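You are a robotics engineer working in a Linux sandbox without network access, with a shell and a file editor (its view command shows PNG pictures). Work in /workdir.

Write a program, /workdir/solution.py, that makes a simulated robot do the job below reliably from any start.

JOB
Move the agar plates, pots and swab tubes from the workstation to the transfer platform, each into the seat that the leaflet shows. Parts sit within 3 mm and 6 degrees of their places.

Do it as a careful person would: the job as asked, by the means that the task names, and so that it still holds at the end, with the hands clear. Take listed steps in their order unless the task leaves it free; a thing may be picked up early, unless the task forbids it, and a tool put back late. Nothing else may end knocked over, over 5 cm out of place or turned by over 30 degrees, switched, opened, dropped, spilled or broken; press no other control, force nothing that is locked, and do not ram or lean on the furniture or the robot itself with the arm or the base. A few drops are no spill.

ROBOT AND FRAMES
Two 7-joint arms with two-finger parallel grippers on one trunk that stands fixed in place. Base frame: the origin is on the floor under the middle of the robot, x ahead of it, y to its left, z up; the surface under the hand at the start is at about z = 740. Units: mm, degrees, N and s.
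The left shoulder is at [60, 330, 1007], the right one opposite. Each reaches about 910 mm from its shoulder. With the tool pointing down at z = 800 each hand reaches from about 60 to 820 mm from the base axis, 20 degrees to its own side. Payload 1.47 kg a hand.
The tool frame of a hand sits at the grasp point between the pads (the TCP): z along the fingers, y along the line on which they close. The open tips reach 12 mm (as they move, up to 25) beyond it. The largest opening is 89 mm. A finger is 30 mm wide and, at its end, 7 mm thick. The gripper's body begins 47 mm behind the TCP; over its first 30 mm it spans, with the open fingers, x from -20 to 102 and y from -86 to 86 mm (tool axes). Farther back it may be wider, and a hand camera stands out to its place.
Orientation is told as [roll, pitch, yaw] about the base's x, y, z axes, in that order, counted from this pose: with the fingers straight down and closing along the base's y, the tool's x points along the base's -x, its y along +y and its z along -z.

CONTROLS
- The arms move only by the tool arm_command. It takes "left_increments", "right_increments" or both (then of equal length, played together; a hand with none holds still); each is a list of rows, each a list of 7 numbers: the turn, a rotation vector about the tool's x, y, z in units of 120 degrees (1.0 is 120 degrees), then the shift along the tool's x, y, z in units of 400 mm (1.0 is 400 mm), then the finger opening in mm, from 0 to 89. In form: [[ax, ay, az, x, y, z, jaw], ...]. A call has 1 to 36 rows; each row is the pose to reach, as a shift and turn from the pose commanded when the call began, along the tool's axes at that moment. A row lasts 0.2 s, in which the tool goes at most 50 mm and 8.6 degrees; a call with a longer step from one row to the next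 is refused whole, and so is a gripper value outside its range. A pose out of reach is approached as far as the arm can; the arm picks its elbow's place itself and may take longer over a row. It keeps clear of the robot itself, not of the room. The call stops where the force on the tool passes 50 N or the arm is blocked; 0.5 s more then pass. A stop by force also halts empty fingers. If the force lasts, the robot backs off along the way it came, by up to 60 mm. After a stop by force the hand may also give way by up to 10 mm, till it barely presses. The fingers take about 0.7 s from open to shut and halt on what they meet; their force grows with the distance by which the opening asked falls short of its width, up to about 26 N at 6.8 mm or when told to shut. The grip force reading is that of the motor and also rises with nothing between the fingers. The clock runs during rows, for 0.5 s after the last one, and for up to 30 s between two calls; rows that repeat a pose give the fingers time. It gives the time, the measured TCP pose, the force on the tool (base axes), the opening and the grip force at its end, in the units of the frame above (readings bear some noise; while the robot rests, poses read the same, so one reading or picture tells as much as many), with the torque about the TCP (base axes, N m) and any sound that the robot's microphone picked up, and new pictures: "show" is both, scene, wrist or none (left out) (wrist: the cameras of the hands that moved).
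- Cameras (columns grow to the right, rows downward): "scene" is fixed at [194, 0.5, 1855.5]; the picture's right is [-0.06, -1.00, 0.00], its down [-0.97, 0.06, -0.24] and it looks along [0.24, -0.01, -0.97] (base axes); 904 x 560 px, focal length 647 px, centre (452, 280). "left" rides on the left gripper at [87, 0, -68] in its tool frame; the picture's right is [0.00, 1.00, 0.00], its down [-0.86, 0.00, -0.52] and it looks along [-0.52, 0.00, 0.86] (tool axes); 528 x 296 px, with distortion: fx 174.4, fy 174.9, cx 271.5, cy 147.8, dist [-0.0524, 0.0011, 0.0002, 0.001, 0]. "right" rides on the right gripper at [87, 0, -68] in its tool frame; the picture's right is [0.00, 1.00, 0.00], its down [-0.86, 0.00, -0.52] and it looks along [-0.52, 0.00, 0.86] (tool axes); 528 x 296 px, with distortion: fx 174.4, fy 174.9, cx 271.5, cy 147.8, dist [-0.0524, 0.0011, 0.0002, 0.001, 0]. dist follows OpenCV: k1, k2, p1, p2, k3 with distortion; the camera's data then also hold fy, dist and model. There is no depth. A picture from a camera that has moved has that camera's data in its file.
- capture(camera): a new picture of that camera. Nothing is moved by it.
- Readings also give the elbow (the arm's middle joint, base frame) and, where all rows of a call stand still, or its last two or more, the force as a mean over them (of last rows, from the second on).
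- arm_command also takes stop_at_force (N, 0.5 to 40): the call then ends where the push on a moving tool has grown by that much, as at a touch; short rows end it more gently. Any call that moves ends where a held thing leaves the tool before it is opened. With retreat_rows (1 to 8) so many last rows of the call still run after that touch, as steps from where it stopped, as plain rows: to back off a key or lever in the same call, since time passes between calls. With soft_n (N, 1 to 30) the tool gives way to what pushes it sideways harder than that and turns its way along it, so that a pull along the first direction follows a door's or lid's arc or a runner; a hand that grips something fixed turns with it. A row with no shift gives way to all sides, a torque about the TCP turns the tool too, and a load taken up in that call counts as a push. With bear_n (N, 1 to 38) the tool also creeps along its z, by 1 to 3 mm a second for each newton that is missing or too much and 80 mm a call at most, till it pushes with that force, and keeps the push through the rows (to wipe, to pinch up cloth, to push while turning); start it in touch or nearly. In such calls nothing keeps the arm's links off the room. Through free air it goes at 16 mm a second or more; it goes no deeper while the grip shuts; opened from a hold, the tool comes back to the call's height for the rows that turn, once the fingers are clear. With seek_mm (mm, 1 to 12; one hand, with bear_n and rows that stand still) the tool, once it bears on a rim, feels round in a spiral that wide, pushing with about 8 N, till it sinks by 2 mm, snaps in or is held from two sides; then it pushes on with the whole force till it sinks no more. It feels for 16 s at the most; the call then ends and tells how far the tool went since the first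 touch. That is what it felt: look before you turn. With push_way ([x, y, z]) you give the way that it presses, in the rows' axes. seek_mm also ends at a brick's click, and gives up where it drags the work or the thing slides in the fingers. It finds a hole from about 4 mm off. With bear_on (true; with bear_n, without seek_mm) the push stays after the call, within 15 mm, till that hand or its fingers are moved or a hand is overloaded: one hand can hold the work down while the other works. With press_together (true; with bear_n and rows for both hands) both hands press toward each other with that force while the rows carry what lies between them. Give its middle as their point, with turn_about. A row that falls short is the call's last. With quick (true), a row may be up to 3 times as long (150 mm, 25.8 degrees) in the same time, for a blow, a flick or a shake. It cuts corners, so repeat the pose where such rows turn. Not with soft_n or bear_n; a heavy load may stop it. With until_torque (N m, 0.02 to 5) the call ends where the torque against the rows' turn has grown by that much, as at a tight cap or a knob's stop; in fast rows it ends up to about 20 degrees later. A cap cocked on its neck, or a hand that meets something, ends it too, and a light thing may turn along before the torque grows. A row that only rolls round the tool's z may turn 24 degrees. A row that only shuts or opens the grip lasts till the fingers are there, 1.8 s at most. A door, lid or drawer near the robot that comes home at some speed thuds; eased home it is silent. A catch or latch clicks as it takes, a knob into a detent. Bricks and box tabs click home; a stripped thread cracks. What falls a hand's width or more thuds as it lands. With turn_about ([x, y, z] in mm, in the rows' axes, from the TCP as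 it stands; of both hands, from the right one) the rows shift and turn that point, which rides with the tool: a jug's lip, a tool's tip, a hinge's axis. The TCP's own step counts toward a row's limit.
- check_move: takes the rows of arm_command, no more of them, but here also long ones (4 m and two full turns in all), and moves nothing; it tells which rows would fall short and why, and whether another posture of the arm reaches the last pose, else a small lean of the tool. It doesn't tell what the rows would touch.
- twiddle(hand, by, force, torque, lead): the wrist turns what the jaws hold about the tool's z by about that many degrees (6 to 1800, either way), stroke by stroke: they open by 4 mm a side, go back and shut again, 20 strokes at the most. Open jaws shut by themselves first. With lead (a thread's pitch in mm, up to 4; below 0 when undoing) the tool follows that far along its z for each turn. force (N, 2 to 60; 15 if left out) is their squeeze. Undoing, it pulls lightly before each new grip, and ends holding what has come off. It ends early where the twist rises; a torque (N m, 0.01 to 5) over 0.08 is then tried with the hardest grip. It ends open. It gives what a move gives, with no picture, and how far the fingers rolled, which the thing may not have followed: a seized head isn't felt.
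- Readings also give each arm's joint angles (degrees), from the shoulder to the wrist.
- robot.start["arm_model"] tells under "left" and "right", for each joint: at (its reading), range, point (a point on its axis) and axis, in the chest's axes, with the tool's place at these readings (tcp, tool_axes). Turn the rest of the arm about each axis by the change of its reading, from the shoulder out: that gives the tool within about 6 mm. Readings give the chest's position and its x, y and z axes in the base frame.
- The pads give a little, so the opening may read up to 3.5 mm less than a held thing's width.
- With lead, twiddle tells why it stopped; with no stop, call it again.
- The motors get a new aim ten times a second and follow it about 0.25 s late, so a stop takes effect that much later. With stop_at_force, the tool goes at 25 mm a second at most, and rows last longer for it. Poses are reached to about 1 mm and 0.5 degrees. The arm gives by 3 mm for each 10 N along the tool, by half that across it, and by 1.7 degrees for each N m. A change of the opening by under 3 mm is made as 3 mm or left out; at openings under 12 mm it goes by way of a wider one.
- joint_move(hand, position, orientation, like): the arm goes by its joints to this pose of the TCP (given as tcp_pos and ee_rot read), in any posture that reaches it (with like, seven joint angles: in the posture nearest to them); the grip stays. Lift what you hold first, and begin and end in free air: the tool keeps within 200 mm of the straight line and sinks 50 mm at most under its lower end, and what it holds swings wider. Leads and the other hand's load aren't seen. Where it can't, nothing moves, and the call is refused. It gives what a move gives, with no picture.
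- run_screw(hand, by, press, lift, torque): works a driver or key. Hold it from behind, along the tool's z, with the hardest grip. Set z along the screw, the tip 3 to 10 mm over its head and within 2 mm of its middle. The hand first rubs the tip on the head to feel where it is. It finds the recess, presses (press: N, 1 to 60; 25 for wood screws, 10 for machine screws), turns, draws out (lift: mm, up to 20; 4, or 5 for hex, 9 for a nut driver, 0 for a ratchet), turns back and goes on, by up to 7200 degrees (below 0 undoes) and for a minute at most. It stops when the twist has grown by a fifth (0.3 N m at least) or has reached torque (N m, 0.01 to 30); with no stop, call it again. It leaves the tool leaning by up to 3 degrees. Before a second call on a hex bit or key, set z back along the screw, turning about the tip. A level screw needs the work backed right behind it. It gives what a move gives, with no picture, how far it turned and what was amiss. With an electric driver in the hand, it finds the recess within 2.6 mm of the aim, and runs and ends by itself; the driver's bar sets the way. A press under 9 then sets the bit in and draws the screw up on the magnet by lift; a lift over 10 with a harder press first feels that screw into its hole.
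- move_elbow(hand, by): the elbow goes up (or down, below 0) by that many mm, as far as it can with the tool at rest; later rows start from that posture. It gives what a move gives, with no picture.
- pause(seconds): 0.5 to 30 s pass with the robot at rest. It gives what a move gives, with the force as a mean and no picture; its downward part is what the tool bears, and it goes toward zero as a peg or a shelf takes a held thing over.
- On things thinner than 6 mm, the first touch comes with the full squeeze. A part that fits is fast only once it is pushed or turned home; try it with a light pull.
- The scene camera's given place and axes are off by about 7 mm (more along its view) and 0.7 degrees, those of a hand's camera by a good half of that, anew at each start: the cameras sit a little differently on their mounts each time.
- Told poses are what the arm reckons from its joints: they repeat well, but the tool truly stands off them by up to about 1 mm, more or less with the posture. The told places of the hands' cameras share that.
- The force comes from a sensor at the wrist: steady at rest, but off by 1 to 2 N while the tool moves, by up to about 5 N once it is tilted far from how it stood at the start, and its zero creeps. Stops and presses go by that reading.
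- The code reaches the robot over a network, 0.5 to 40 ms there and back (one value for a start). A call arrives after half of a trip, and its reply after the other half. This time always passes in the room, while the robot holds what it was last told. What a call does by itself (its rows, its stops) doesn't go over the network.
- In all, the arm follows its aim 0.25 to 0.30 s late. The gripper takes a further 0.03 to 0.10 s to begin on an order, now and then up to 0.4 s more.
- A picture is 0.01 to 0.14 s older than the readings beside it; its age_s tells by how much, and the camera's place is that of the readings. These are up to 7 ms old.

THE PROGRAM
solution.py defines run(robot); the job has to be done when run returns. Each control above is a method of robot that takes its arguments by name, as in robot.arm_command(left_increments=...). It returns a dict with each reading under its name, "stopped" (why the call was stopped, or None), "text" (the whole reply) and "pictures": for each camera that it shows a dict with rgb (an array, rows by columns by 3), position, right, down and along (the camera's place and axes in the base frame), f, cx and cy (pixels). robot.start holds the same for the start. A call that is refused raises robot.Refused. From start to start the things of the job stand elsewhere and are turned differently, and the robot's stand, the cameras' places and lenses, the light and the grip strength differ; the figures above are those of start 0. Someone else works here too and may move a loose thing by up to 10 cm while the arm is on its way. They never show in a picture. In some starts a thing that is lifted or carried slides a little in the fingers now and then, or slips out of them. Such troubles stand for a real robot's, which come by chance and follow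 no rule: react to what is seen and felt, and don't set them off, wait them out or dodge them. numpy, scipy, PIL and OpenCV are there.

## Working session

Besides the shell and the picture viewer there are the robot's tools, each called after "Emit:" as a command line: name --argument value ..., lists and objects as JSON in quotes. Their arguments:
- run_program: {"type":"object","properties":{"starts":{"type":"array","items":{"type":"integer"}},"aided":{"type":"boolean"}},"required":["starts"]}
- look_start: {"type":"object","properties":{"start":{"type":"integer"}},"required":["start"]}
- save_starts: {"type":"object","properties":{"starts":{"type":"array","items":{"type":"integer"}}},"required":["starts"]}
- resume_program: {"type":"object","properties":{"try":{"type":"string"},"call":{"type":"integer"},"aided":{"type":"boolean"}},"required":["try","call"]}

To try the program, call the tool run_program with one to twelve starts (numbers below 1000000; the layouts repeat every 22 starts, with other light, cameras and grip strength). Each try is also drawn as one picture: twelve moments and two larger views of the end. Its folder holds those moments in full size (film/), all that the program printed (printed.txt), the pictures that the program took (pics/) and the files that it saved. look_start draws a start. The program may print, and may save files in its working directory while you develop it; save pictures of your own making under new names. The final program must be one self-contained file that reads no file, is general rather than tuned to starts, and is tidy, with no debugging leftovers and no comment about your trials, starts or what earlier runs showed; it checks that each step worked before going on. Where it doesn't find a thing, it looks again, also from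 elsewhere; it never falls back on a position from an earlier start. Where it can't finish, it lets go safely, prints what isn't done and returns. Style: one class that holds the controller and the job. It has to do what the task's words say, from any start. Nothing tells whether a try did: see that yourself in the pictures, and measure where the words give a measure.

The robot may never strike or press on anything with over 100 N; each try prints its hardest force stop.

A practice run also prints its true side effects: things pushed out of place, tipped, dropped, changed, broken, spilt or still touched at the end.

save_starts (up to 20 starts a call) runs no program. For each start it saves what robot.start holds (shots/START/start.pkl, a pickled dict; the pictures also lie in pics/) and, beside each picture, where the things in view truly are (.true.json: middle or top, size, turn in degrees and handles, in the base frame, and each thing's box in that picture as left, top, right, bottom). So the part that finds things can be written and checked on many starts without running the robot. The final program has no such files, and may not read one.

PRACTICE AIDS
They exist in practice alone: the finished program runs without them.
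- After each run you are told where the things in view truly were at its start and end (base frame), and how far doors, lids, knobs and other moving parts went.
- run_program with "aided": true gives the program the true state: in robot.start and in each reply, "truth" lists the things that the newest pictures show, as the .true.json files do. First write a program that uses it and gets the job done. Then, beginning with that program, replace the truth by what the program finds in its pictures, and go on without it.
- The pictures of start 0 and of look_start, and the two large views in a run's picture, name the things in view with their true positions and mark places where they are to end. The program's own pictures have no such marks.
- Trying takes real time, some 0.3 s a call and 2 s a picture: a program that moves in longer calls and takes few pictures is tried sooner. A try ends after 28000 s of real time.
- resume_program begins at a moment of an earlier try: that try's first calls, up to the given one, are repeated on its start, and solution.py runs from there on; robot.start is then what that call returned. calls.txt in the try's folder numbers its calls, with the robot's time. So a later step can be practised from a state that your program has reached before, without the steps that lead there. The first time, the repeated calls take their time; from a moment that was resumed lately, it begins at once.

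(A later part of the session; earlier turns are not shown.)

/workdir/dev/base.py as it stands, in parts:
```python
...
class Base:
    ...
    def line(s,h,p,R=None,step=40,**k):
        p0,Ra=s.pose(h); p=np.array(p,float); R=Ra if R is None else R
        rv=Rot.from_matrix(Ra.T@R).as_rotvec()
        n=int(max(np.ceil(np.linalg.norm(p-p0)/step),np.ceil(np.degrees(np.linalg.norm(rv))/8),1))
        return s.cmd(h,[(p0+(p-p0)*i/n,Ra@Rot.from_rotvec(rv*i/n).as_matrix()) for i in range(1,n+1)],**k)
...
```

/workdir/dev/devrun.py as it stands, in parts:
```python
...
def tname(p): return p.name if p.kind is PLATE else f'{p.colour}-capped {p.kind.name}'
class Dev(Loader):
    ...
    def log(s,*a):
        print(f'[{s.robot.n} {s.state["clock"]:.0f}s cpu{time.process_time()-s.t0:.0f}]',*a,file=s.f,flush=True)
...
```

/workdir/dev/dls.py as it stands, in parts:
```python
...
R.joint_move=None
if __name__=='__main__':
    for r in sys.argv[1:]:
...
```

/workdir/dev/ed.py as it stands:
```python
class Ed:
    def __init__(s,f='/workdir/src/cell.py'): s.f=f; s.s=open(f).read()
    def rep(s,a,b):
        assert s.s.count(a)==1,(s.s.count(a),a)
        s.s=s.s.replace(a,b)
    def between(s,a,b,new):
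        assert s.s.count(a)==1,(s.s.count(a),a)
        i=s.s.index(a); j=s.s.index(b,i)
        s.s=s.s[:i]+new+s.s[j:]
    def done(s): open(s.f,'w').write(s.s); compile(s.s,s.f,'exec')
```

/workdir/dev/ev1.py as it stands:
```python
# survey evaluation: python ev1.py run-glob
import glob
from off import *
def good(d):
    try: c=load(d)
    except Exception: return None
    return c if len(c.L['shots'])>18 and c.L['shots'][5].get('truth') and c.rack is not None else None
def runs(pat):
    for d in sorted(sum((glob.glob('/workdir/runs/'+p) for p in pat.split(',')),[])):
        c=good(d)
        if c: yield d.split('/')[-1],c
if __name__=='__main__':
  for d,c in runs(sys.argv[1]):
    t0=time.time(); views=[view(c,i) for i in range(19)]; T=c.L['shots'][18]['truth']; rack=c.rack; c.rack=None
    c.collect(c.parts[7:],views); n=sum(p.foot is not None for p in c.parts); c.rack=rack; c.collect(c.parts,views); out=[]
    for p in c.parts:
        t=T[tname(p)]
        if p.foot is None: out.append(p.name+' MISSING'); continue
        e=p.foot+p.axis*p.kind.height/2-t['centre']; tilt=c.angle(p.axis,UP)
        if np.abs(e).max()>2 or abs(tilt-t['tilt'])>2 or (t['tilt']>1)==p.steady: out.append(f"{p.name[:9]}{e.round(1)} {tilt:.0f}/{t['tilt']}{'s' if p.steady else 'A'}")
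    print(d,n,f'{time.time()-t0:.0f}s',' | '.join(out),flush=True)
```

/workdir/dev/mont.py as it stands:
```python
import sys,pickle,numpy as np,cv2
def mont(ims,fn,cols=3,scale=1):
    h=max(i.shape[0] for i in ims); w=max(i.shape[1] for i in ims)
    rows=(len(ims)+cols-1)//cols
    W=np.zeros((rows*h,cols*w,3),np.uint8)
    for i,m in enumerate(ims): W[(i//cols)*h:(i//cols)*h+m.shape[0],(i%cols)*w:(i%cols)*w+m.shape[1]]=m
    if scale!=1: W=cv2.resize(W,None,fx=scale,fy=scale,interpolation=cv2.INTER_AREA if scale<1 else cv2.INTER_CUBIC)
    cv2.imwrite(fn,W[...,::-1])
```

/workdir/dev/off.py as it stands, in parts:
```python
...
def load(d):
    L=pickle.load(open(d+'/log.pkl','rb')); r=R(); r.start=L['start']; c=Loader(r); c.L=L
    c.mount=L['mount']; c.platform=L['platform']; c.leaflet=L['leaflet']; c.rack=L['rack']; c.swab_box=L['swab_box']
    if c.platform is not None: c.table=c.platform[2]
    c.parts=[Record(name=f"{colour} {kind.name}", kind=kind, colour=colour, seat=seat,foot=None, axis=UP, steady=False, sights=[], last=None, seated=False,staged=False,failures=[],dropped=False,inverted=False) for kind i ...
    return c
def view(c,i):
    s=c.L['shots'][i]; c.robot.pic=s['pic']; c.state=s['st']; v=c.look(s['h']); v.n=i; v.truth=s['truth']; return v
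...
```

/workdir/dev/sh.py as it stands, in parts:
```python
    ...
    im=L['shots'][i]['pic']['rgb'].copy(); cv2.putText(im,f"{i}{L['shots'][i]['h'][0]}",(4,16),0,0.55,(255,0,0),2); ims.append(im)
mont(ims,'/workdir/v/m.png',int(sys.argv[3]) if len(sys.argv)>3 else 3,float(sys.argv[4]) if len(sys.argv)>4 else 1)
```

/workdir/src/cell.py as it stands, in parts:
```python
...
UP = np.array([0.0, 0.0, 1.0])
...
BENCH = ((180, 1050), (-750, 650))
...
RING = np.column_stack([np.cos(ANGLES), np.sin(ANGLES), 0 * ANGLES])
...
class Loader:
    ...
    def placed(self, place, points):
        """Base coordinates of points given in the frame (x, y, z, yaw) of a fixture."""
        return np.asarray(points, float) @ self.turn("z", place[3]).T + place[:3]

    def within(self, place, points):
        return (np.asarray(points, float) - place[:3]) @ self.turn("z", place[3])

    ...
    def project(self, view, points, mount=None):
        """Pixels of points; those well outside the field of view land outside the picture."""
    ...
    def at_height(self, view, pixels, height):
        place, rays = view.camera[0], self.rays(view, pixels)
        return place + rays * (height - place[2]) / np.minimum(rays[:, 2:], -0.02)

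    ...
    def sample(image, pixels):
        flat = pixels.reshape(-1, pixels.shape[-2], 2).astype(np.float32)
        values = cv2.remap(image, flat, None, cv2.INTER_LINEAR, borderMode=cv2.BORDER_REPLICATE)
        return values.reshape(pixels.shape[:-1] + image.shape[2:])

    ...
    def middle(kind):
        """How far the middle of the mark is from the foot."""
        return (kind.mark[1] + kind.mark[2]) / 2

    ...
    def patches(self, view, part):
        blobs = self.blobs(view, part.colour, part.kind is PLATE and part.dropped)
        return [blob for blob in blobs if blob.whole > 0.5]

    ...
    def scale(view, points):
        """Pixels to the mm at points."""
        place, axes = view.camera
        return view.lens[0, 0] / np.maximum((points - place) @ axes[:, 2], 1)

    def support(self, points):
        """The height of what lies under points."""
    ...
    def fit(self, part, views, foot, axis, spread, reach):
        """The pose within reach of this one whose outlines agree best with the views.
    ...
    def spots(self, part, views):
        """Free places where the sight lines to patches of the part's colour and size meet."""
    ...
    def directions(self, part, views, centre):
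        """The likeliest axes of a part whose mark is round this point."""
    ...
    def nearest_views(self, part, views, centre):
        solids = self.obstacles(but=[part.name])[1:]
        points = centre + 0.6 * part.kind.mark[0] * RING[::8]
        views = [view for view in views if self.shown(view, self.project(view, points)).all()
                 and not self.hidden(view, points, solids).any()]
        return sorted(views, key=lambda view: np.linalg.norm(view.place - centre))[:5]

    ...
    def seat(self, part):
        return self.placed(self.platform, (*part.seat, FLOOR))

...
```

```bash
cd /workdir; grep -hE "DROP|Error" runs/023_*/dev.txt | sed 's/.*DROP //' | sort -n -k1 -k2 | cut -c1-120
```

```text
8 16 at [ 400. -225.  747.] end [489.0, -161.0, 747.0] 89 d [89. 64.] None
8 16 at [ 400. -225.  748.] end [536.0, -127.0, 747.0] 89 d [136.  98.] None
8 16 at [ 400. -226.  748.] end [402.0, -203.0, 747.0] 89 d [ 2. 23.] None
8 16 at [ 400. -226.  749.] end [412.0, -205.0, 747.0] 89 d [12. 21.] None
8 16 at [ 400. -274.  747.] end [395.0, -251.0, 747.0] 89 d [-5. 23.] None
8 16 at [ 400. -275.  749.] end [398.0, -256.0, 747.0] 89 d [-2. 19.] None
8 42 at [ 399. -406.  748.] end [401.0, -309.0, 747.0] 89 d [ 2. 97.] None
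8 42 at [ 400. -356.  747.] end [401.0, -269.0, 747.0] 89 d [ 1. 87.] None
8 42 at [ 400. -406.  747.] end [533.0, -241.0, 747.0] 89 d [133. 165.] None
8 42 at [ 401. -356.  748.] end [401.0, -257.0, 747.0] 89 d [ 0. 98.] None
90 16 at [ 400. -225.  830.] end [414.0, -219.0, 756.0] 76 d [14.  6.] None
90 16 at [ 400. -225.  831.] end [336.0, -114.0, 747.0] 89 d [-64. 111.] None
90 16 at [ 400. -275.  830.] end [324.0, -212.0, 747.0] 89 d [-76.  63.] None
90 16 at [ 400. -275.  830.] end [397.0, -233.0, 782.0] 0 d [-3. 42.] None
90 16 at [ 400. -276.  830.] end [470.0, -238.0, 747.0] 89 d [70. 38.] None
90 16 at [ 400. -276.  830.] end [543.0, -238.0, 747.0] 89 d [143.  38.] None
90 42 at [ 398. -356.  831.] end [507.0, -374.0, 747.0] 89 d [109. -18.] None
90 42 at [ 400. -355.  830.] end [532.0, -341.0, 747.0] 89 d [132.  14.] None
90 42 at [ 400. -356.  830.] end [522.0, -342.0, 747.0] 89 d [122.  14.] None
90 42 at [ 400. -356.  831.] end [415.0, -302.0, 747.0] 89 d [15. 54.] None
90 42 at [ 400. -406.  829.] end [391.0, -348.0, 747.0] 89 d [-9. 58.] None
90 42 at [ 400. -406.  829.] end [406.0, -347.0, 747.0] 89 d [ 6. 58.] None
90 42 at [ 400. -406.  830.] end [410.0, -385.0, 747.0] 89 d [10. 21.] None
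90 42 at [ 400. -406.  830.] end [461.0, -346.0, 747.0] 89 d [61. 60.] None
```

```bash
cd /workdir/dev; cat sh.py; python - <<'E'
from off import *
tiles=[]
for r,ns in (('022_start66',(0,1,116,115)),('022_start73',(64,65)),('022_start72',(54,55))):
    L=pickle.load(open(f'/workdir/runs/{r}/log.pkl','rb'))
    for n in ns:
        s=L['shots'][n]; im=s['pic']['rgb'].copy(); im=np.clip(im*1.2,0,255).astype(np.uint8); im=cv2.resize(im,None,fx=1.5,fy=1.5); cv2.putText(im,f"{r} {n} {np.round(s['pic']['position'])}",(5,20),0,0.6,(0,255,255),2); tiles.append(im)
cv2.imwrite('/workdir/v/m.png',np.vstack([np.hstack(tiles[i:i+2]) for i in range(0,len(tiles),2)])[...,::-1])
E
```

```text
import sys,pickle,numpy as np,cv2
sys.path.insert(0,'/workdir/dev')
from mont import mont
L=pickle.load(open(sys.argv[1]+'/log.pkl','rb'))
idx=eval(sys.argv[2]) if len(sys.argv)>2 else range(len(L['shots']))
ims=[]
for i in idx:
    if i>=len(L['shots']): break
    im=L['shots'][i]['pic']['rgb'].copy(); cv2.putText(im,f"{i}{L['shots'][i]['h'][0]}",(4,16),0,0.55,(255,0,0),2); ims.append(im)
mont(ims,'/workdir/v/m.png',int(sys.argv[3]) if len(sys.argv)>3 else 3,float(sys.argv[4]) if len(sys.argv)>4 else 1)
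```

View /workdir/v/m.png

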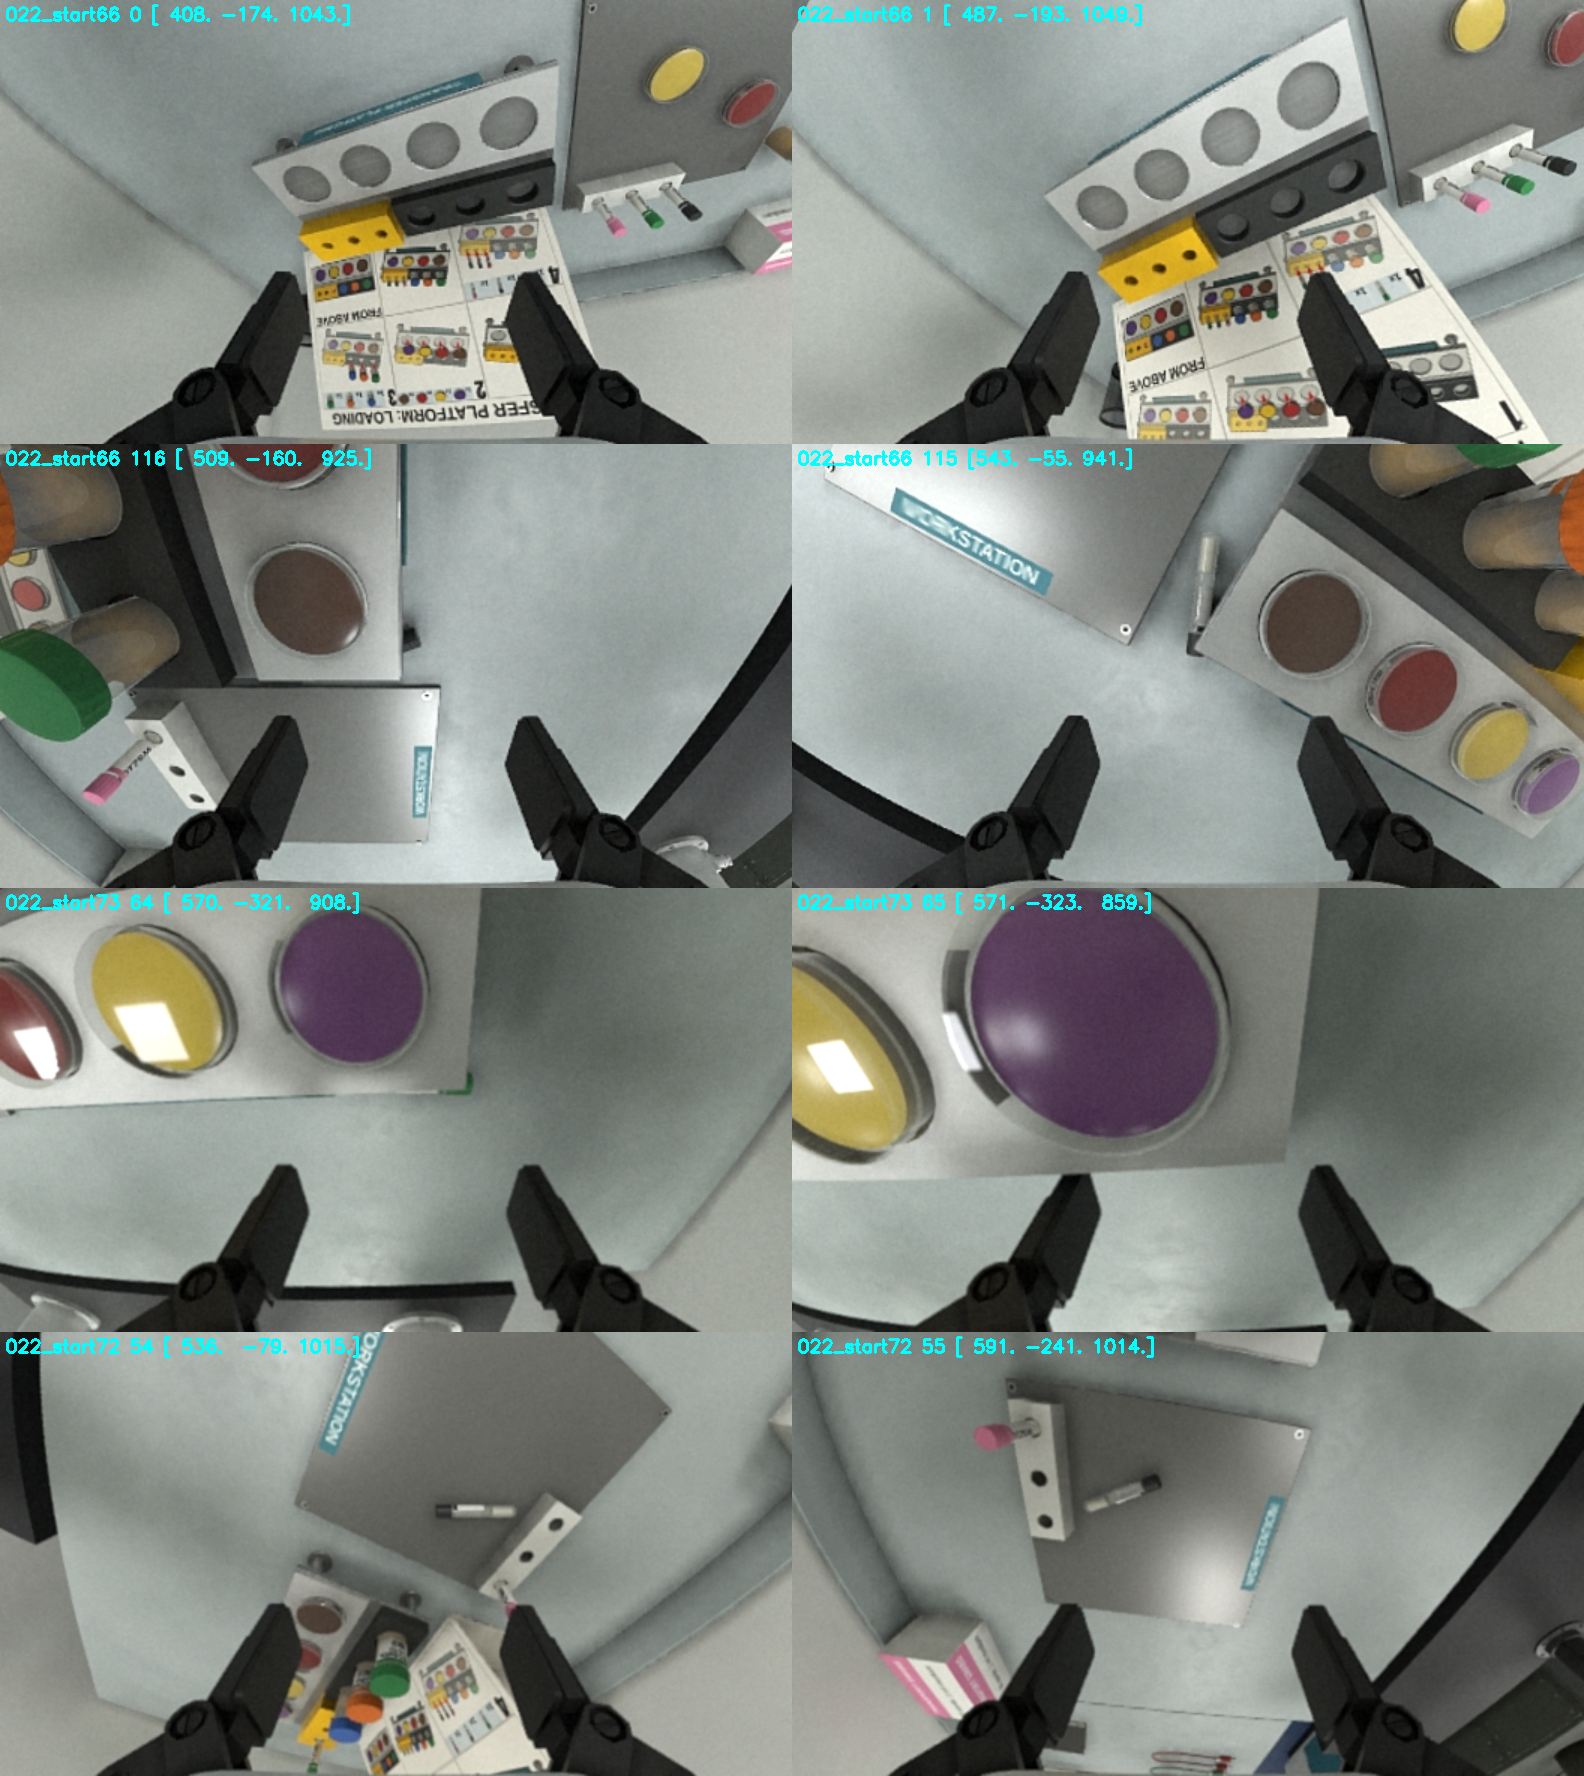

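```bash
cd /workdir/dev; cat t12.py; cat > t18.py <<'E'
from off import *
def state(c,n):
    T=c.L['shots'][n]['truth']
    for p in c.parts:
        t=T.get(tname(p))
        if t and t['tilt']<3:
            p.foot=np.array(t['centre'])-UP*p.kind.height/2; p.steady=True; p.seated=np.linalg.norm(p.foot-c.seat(p))<4
    return T
if __name__=='__main__':
    r,a,b,i=sys.argv[1].split(':'); c=load('/workdir/runs/'+r); T=state(c,int(b)); p=c.parts[int(i)]; p.dropped=True; p.foot=None
    views=[view(c,k) for k in range(int(a),int(b)+1)]; print(T[tname(p)]['centre'])
    t=np.array(T[tname(p)]['centre'])
    for v in views:
        bl=c.patches(v,p); near=[(c.at_height(v,b.middle,t[2])[0].round()[:2].tolist(),round(b.area/(7.3*c.scale(v,t))**2,1)) for b in bl if np.linalg.norm(c.at_height(v,b.middle,t[2])[0]-t)<50]
        print(v.n,len(bl),near)
    for s in c.spots(p,views):
        near=c.nearest_views(p,views,s); print('spot',s.round(),[v.n for v in near])
        if np.linalg.norm(s-t)<50:
            for ax in [UP]+c.directions(p,near,s):
                f=c.fit(p,near,s-ax*c.middle(p.kind),ax,(9,9,9,12,12),0.25*p.kind.radius+3); print('   ',ax.round(2),f.axis.round(2),f.foot.round(),f.quality.round(2),f.agreed.round(2).tolist())
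E
python t18.py 022_start72:53:58:8
```

```text
from ev1 import *
def settruth(c,T):
    for p in c.parts:
        t=T.get(tname(p)); p.sights=[]; p.seated=False; p.foot=None
        if t is None or t['tilt']>2: continue
        p.axis=UP; p.steady=True; p.foot=np.array(t['centre'])-UP*p.kind.height/2
        p.seated=np.linalg.norm(p.foot-c.seat(p))<3
for spec in sys.argv[1:]:
    r,a,b,i=spec.split(':'); c=load('/workdir/runs/'+r); views=[view(c,n) for n in range(int(a),int(b)+1)]; T=views[-1].truth
    settruth(c,T); p=c.parts[int(i)]; p.foot=None; p.seated=False; p.dropped=True; t0=time.time()
    f=c.find(p,views)
    if f: c.adopt(p,f)
    print(spec,err(c,p,T),'INV' if p.inverted else '',f and (f.quality.round(2),f.agreed[0].round(1)),f'{time.time()-t0:.1f}s')
[655.0, -138.0, 753.0]
53 13 [([631.0, -149.0], np.float64(10.8)), ([671.0, -117.0], np.float64(0.4)), ([692.0, -144.0], np.float64(14.4))]
54 11 [([689.0, -167.0], np.float64(80.5))]
55 7 [([625.0, -154.0], np.float64(6.9))]
56 14 [([691.0, -164.0], np.float64(71.8)), ([626.0, -152.0], np.float64(7.1))]
57 9 []
58 12 []
spot [ 718. -445.  869.] [58, 54]
spot [ 657. -233.  884.] [55, 53, 56, 54]
spot [ 734. -456.  838.] [58, 57, 54]
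spot [ 661. -191.  883.] [55, 53, 54, 56]
spot [ 751. -452.  798.] [58, 53, 57, 54]
```

```bash
cd /workdir/dev; python - <<'E'
from ed import Ed
e=Ed()
e.rep('''        low, high = np.transpose([*BENCH, (self.table, self.table + 150)])
        points = points[(np.abs(skew) < radius) & ((points > low) & (points < high)).all(1)]
''','''        low, high = np.transpose([*BENCH, (self.table, self.table + 150)])
        points = points[(np.abs(skew) < radius) & ((points > low) & (points < high)).all(1)]
        ground = self.support(points[:, None] + 25 * RING[::4]).max(1)
        points = points[points[:, 2] < ground + part.kind.height + 12]
''')
e.rep('''        votes = np.zeros(len(points))
''','''        usual = np.array([self.middle(part.kind), part.kind.radius])
        rise = points[:, 2] - self.support(points)
        votes = 0.4 * (np.abs(rise[:, None] - usual).min(1) < 7)
''')
e.rep("        return spots[:5]","        return spots[:8]")
e.done()
E
python t18.py 022_start72:53:58:8;  python t18.py 022_start66:99:104:8; python t18.py 022_start66:99:116:8
```

```text
[655.0, -138.0, 753.0]
53 13 [([631.0, -149.0], np.float64(10.8)), ([671.0, -117.0], np.float64(0.4)), ([692.0, -144.0], np.float64(14.4))]
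54 11 [([689.0, -167.0], np.float64(80.5))]
55 7 [([625.0, -154.0], np.float64(6.9))]
56 14 [([691.0, -164.0], np.float64(71.8)), ([626.0, -152.0], np.float64(7.1))]
57 9 []
58 12 []
spot [ 626. -153.  752.] [55, 53, 54, 56]
    [0. 0. 1.] [0.02 0.11 0.99] [ 623. -164.  677.] [0.4 0. ] [[0.52, 0.11, 0.43, 0.53], [0.0, 0.0, 0.0, 0.0]]
    [-0.87 -0.5   0.  ] [-0.87 -0.48 -0.  ] [ 692. -117.  752.] [0.48 0.82] [[0.64, 0.0, 0.62, 0.64], [0.75, 0.82, 0.96, 0.74]]
    [-0.63 -0.52 -0.57] [-0.81 -0.54 -0.23] [ 686. -114.  769.] [0.54 0.35] [[0.68, 0.14, 0.61, 0.73], [0.0, 0.14, 0.76, 0.5]]
    [-0.16 -0.39 -0.91] [-0.1  -0.39 -0.91] [ 631. -124.  825.] [0.46 0.09] [[0.45, 0.08, 0.68, 0.63], [0.0, 0.0, 0.0, 0.35]]
spot [ 751. -452.  798.] [58, 53, 57, 54]
spot [ 784. -478.  812.] []
spot [ 782. -466.  780.] []
[539.0, -61.0, 747.0]
99 4 []
100 7 []
101 8 [([541.0, -72.0], np.float64(1.1)), ([512.0, -84.0], np.float64(8.9))]
102 5 []
103 5 []
104 18 []
spot [ 801. -427.  782.] []
[539.0, -61.0, 747.0]
99 4 []
100 7 []
101 8 [([541.0, -72.0], np.float64(1.1)), ([512.0, -84.0], np.float64(8.9))]
102 5 []
103 5 []
104 18 []
105 12 []
106 13 [([553.0, -30.0], np.float64(8.5)), ([569.0, -57.0], np.float64(0.5)), ([517.0, -83.0], np.float64(12.3))]
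107 9 [([510.0, -75.0], np.float64(2.1))]
108 8 [([510.0, -72.0], np.float64(2.7))]
109 9 []
110 5 [([509.0, -72.0], np.float64(2.1)), ([540.0, -73.0], np.float64(2.4))]
111 6 [([530.0, -106.0], np.float64(27.5))]
112 10 [([522.0, -85.0], np.float64(18.4))]
113 15 [([504.0, -77.0], np.float64(1.2))]
114 5 [([521.0, -79.0], np.float64(13.2))]
115 15 [([506.0, -73.0], np.float64(1.6)), ([555.0, -68.0], np.float64(7.2)), ([550.0, -31.0], np.float64(3.2))]
116 9 [([581.0, -67.0], np.float64(4.5)), ([505.0, -76.0], np.float64(3.6)), ([545.0, -101.0], np.float64(4.0))]
spot [505. -74. 741.] [114, 116, 101, 99, 106]
    [0. 0. 1.] [-0.15 -0.1   0.98] [518. -67. 670.] [0.69 0.  ] [[0.47, 0.53, 0.53, 0.5, 0.5], [0.0, 0.0, 0.0, 0.0, 0.0]]
    [-0.07  0.16 -0.98] [ 0.13  0.13 -0.98] [498. -84. 818.] [0.7 0. ] [[0.41, 0.53, 0.54, 0.46, 0.59], [0.0, 0.0, 0.0, 0.0, 0.0]]
    [-0.93 -0.35 -0.09] [-0.92 -0.39  0.03] [578. -45. 747.] [0.85 0.64] [[0.62, 0.5, 0.68, 0.62, 0.52], [0.6, 0.0, 0.67, 0.75, 0.49]]
    [-0.61  0.67 -0.42] [-0.44  0.83 -0.34] [ 541. -138.  768.] [0.58 0.  ] [[0.3, 0.48, 0.3, 0.39, 0.43], [0.0, 0.0, 0.0, 0.0, 0.0]]
spot [ 681. -113.  779.] [104]
spot [550. -32. 753.] [115, 114, 116, 100, 99]
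    [0. 0. 1.] [ 0.09 -0.03  1.  ] [544. -30. 677.] [0.06 0.  ] [[0.15, 0.0, 0.08, 0.05, 0.0], [0.0, 0.0, 0.0, 0.0, 0.0]]
    [ 0.17  0.   -0.98] [ 0.21 -0.13 -0.97] [535. -29. 828.] [0.05 0.12] [[0.13, 0.01, 0.0, 0.11, 0.0], [0.0, 0.0, 0.0, 0.0, 0.6]]
    [-0.23  0.53 -0.82] [-0.29  0.56 -0.78] [573. -73. 807.] [0.08 0.05] [[0.05, 0.02, 0.16, 0.15, 0.0], [0.0, 0.0, 0.0, 0.26, 0.0]]
    [ 0.32  0.7  -0.64] [ 0.36  0.68 -0.64] [522. -86. 797.] [0.06 0.  ] [[0.04, 0.0, 0.08, 0.14, 0.0], [0.0, 0.0, 0.0, 0.0, 0.0]]
spot [728.  51. 773.] [105, 110, 109, 116, 114]
spot [ 569. -129.  818.] [116, 115, 114, 100, 101]
spot [ 795. -417.  790.] []
spot [ 619. -262.  854.] [113, 103, 104, 105, 101]
spot [553. -66. 782.] [109, 107]
    [0. 0. 1.] [0.03 0.15 0.99] [550. -72. 709.] [0.31 0.3 ] [[0.36, 0.25], [0.43, 0.0]]
    [-0.14  0.56 -0.82] [-0.11  0.65 -0.75] [ 560. -112.  839.] [0.27 0.25] [[0.23, 0.26], [0.06, 0.39]]
    [-0.71  0.04 -0.71] [-0.72 -0.02 -0.7 ] [607. -63. 835.] [0.32 0.21] [[0.29, 0.34], [0.14, 0.28]]
    [ 0.08 -0.02 -1.  ] [ 0.14 -0.01 -0.99] [543. -60. 858.] [0.3  0.23] [[0.35, 0.25], [0.0, 0.41]]
```

```bash
cd /workdir/dev; cat > t19.py <<'E'
from off import *
import glob
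def rect(c,v,o,a,b,ra,rb,S=3):
    A,B=np.meshgrid(np.arange(*ra,1/S),np.arange(*rb,1/S)[::-1]); P=c.placed(c.platform,np.array(o)+A[...,None]*np.array(a)+B[...,None]*np.array(b))
    im=np.clip(c.sample(v.image,c.project(v,P))*190,0,255).astype(np.uint8).copy()
    for t in range(-200,200,20):
        x=int((t-ra[0])*S); y=int((rb[1]-t)*S)
        cv2.line(im,(x,0),(x,8),(255,0,0)); cv2.putText(im,str(t),(x-10,20),0,0.35,(255,0,0)); cv2.line(im,(0,y),(12,y),(255,0,0)); cv2.putText(im,str(t),(14,y+3),0,0.35,(255,0,0))
    cv2.putText(im,f'{c.within(c.platform,v.place).round()}',(300,im.shape[0]-5),0,0.5,(255,255,0)); return im
cands=[]
for d in glob.glob('/workdir/runs/022*'):
    c=load(d)
    for n,s in enumerate(c.L['shots']):
        p=c.within(c.platform,np.array(s['pic']['position'])); al=np.array(s['pic']['along'])
        for name,t,nrm in (('front',np.array([-45,0,20]),np.array([-1,0,0])),('side',np.array([30,165,20]),np.array([0,1,0]))):
            r=p-t; L=np.linalg.norm(r)
            if -(r/L)@al>0.75: cands.append((name,(r@nrm)/L**2,d,n))
tiles=[]
for name in('front','side'):
    best=sorted([x for x in cands if x[0]==name],key=lambda x:-x[1]); used=set()
    for _,q,d,n in best:
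        if d in used or len(used)>1: continue
        used.add(d); c=load(d); v=view(c,n)
        if name=='front': tiles+=[rect(c,v,(-45,0,0),(0,1,0),(0,0,1),(-190,190),(-15,70)),rect(c,v,(0,0,1),(0,1,0),(1,0,0),(-190,190),(-70,10))]
        else: tiles+=[rect(c,v,(0,165,0),(1,0,0),(0,0,1),(-150,230),(-15,70)),rect(c,v,(0,0,1),(1,0,0),(0,1,0),(-150,230),(110,190))]
cv2.imwrite('/workdir/v/m.png',np.vstack(tiles)[...,::-1])
E
python t19.py
```

```text
(no output)
```

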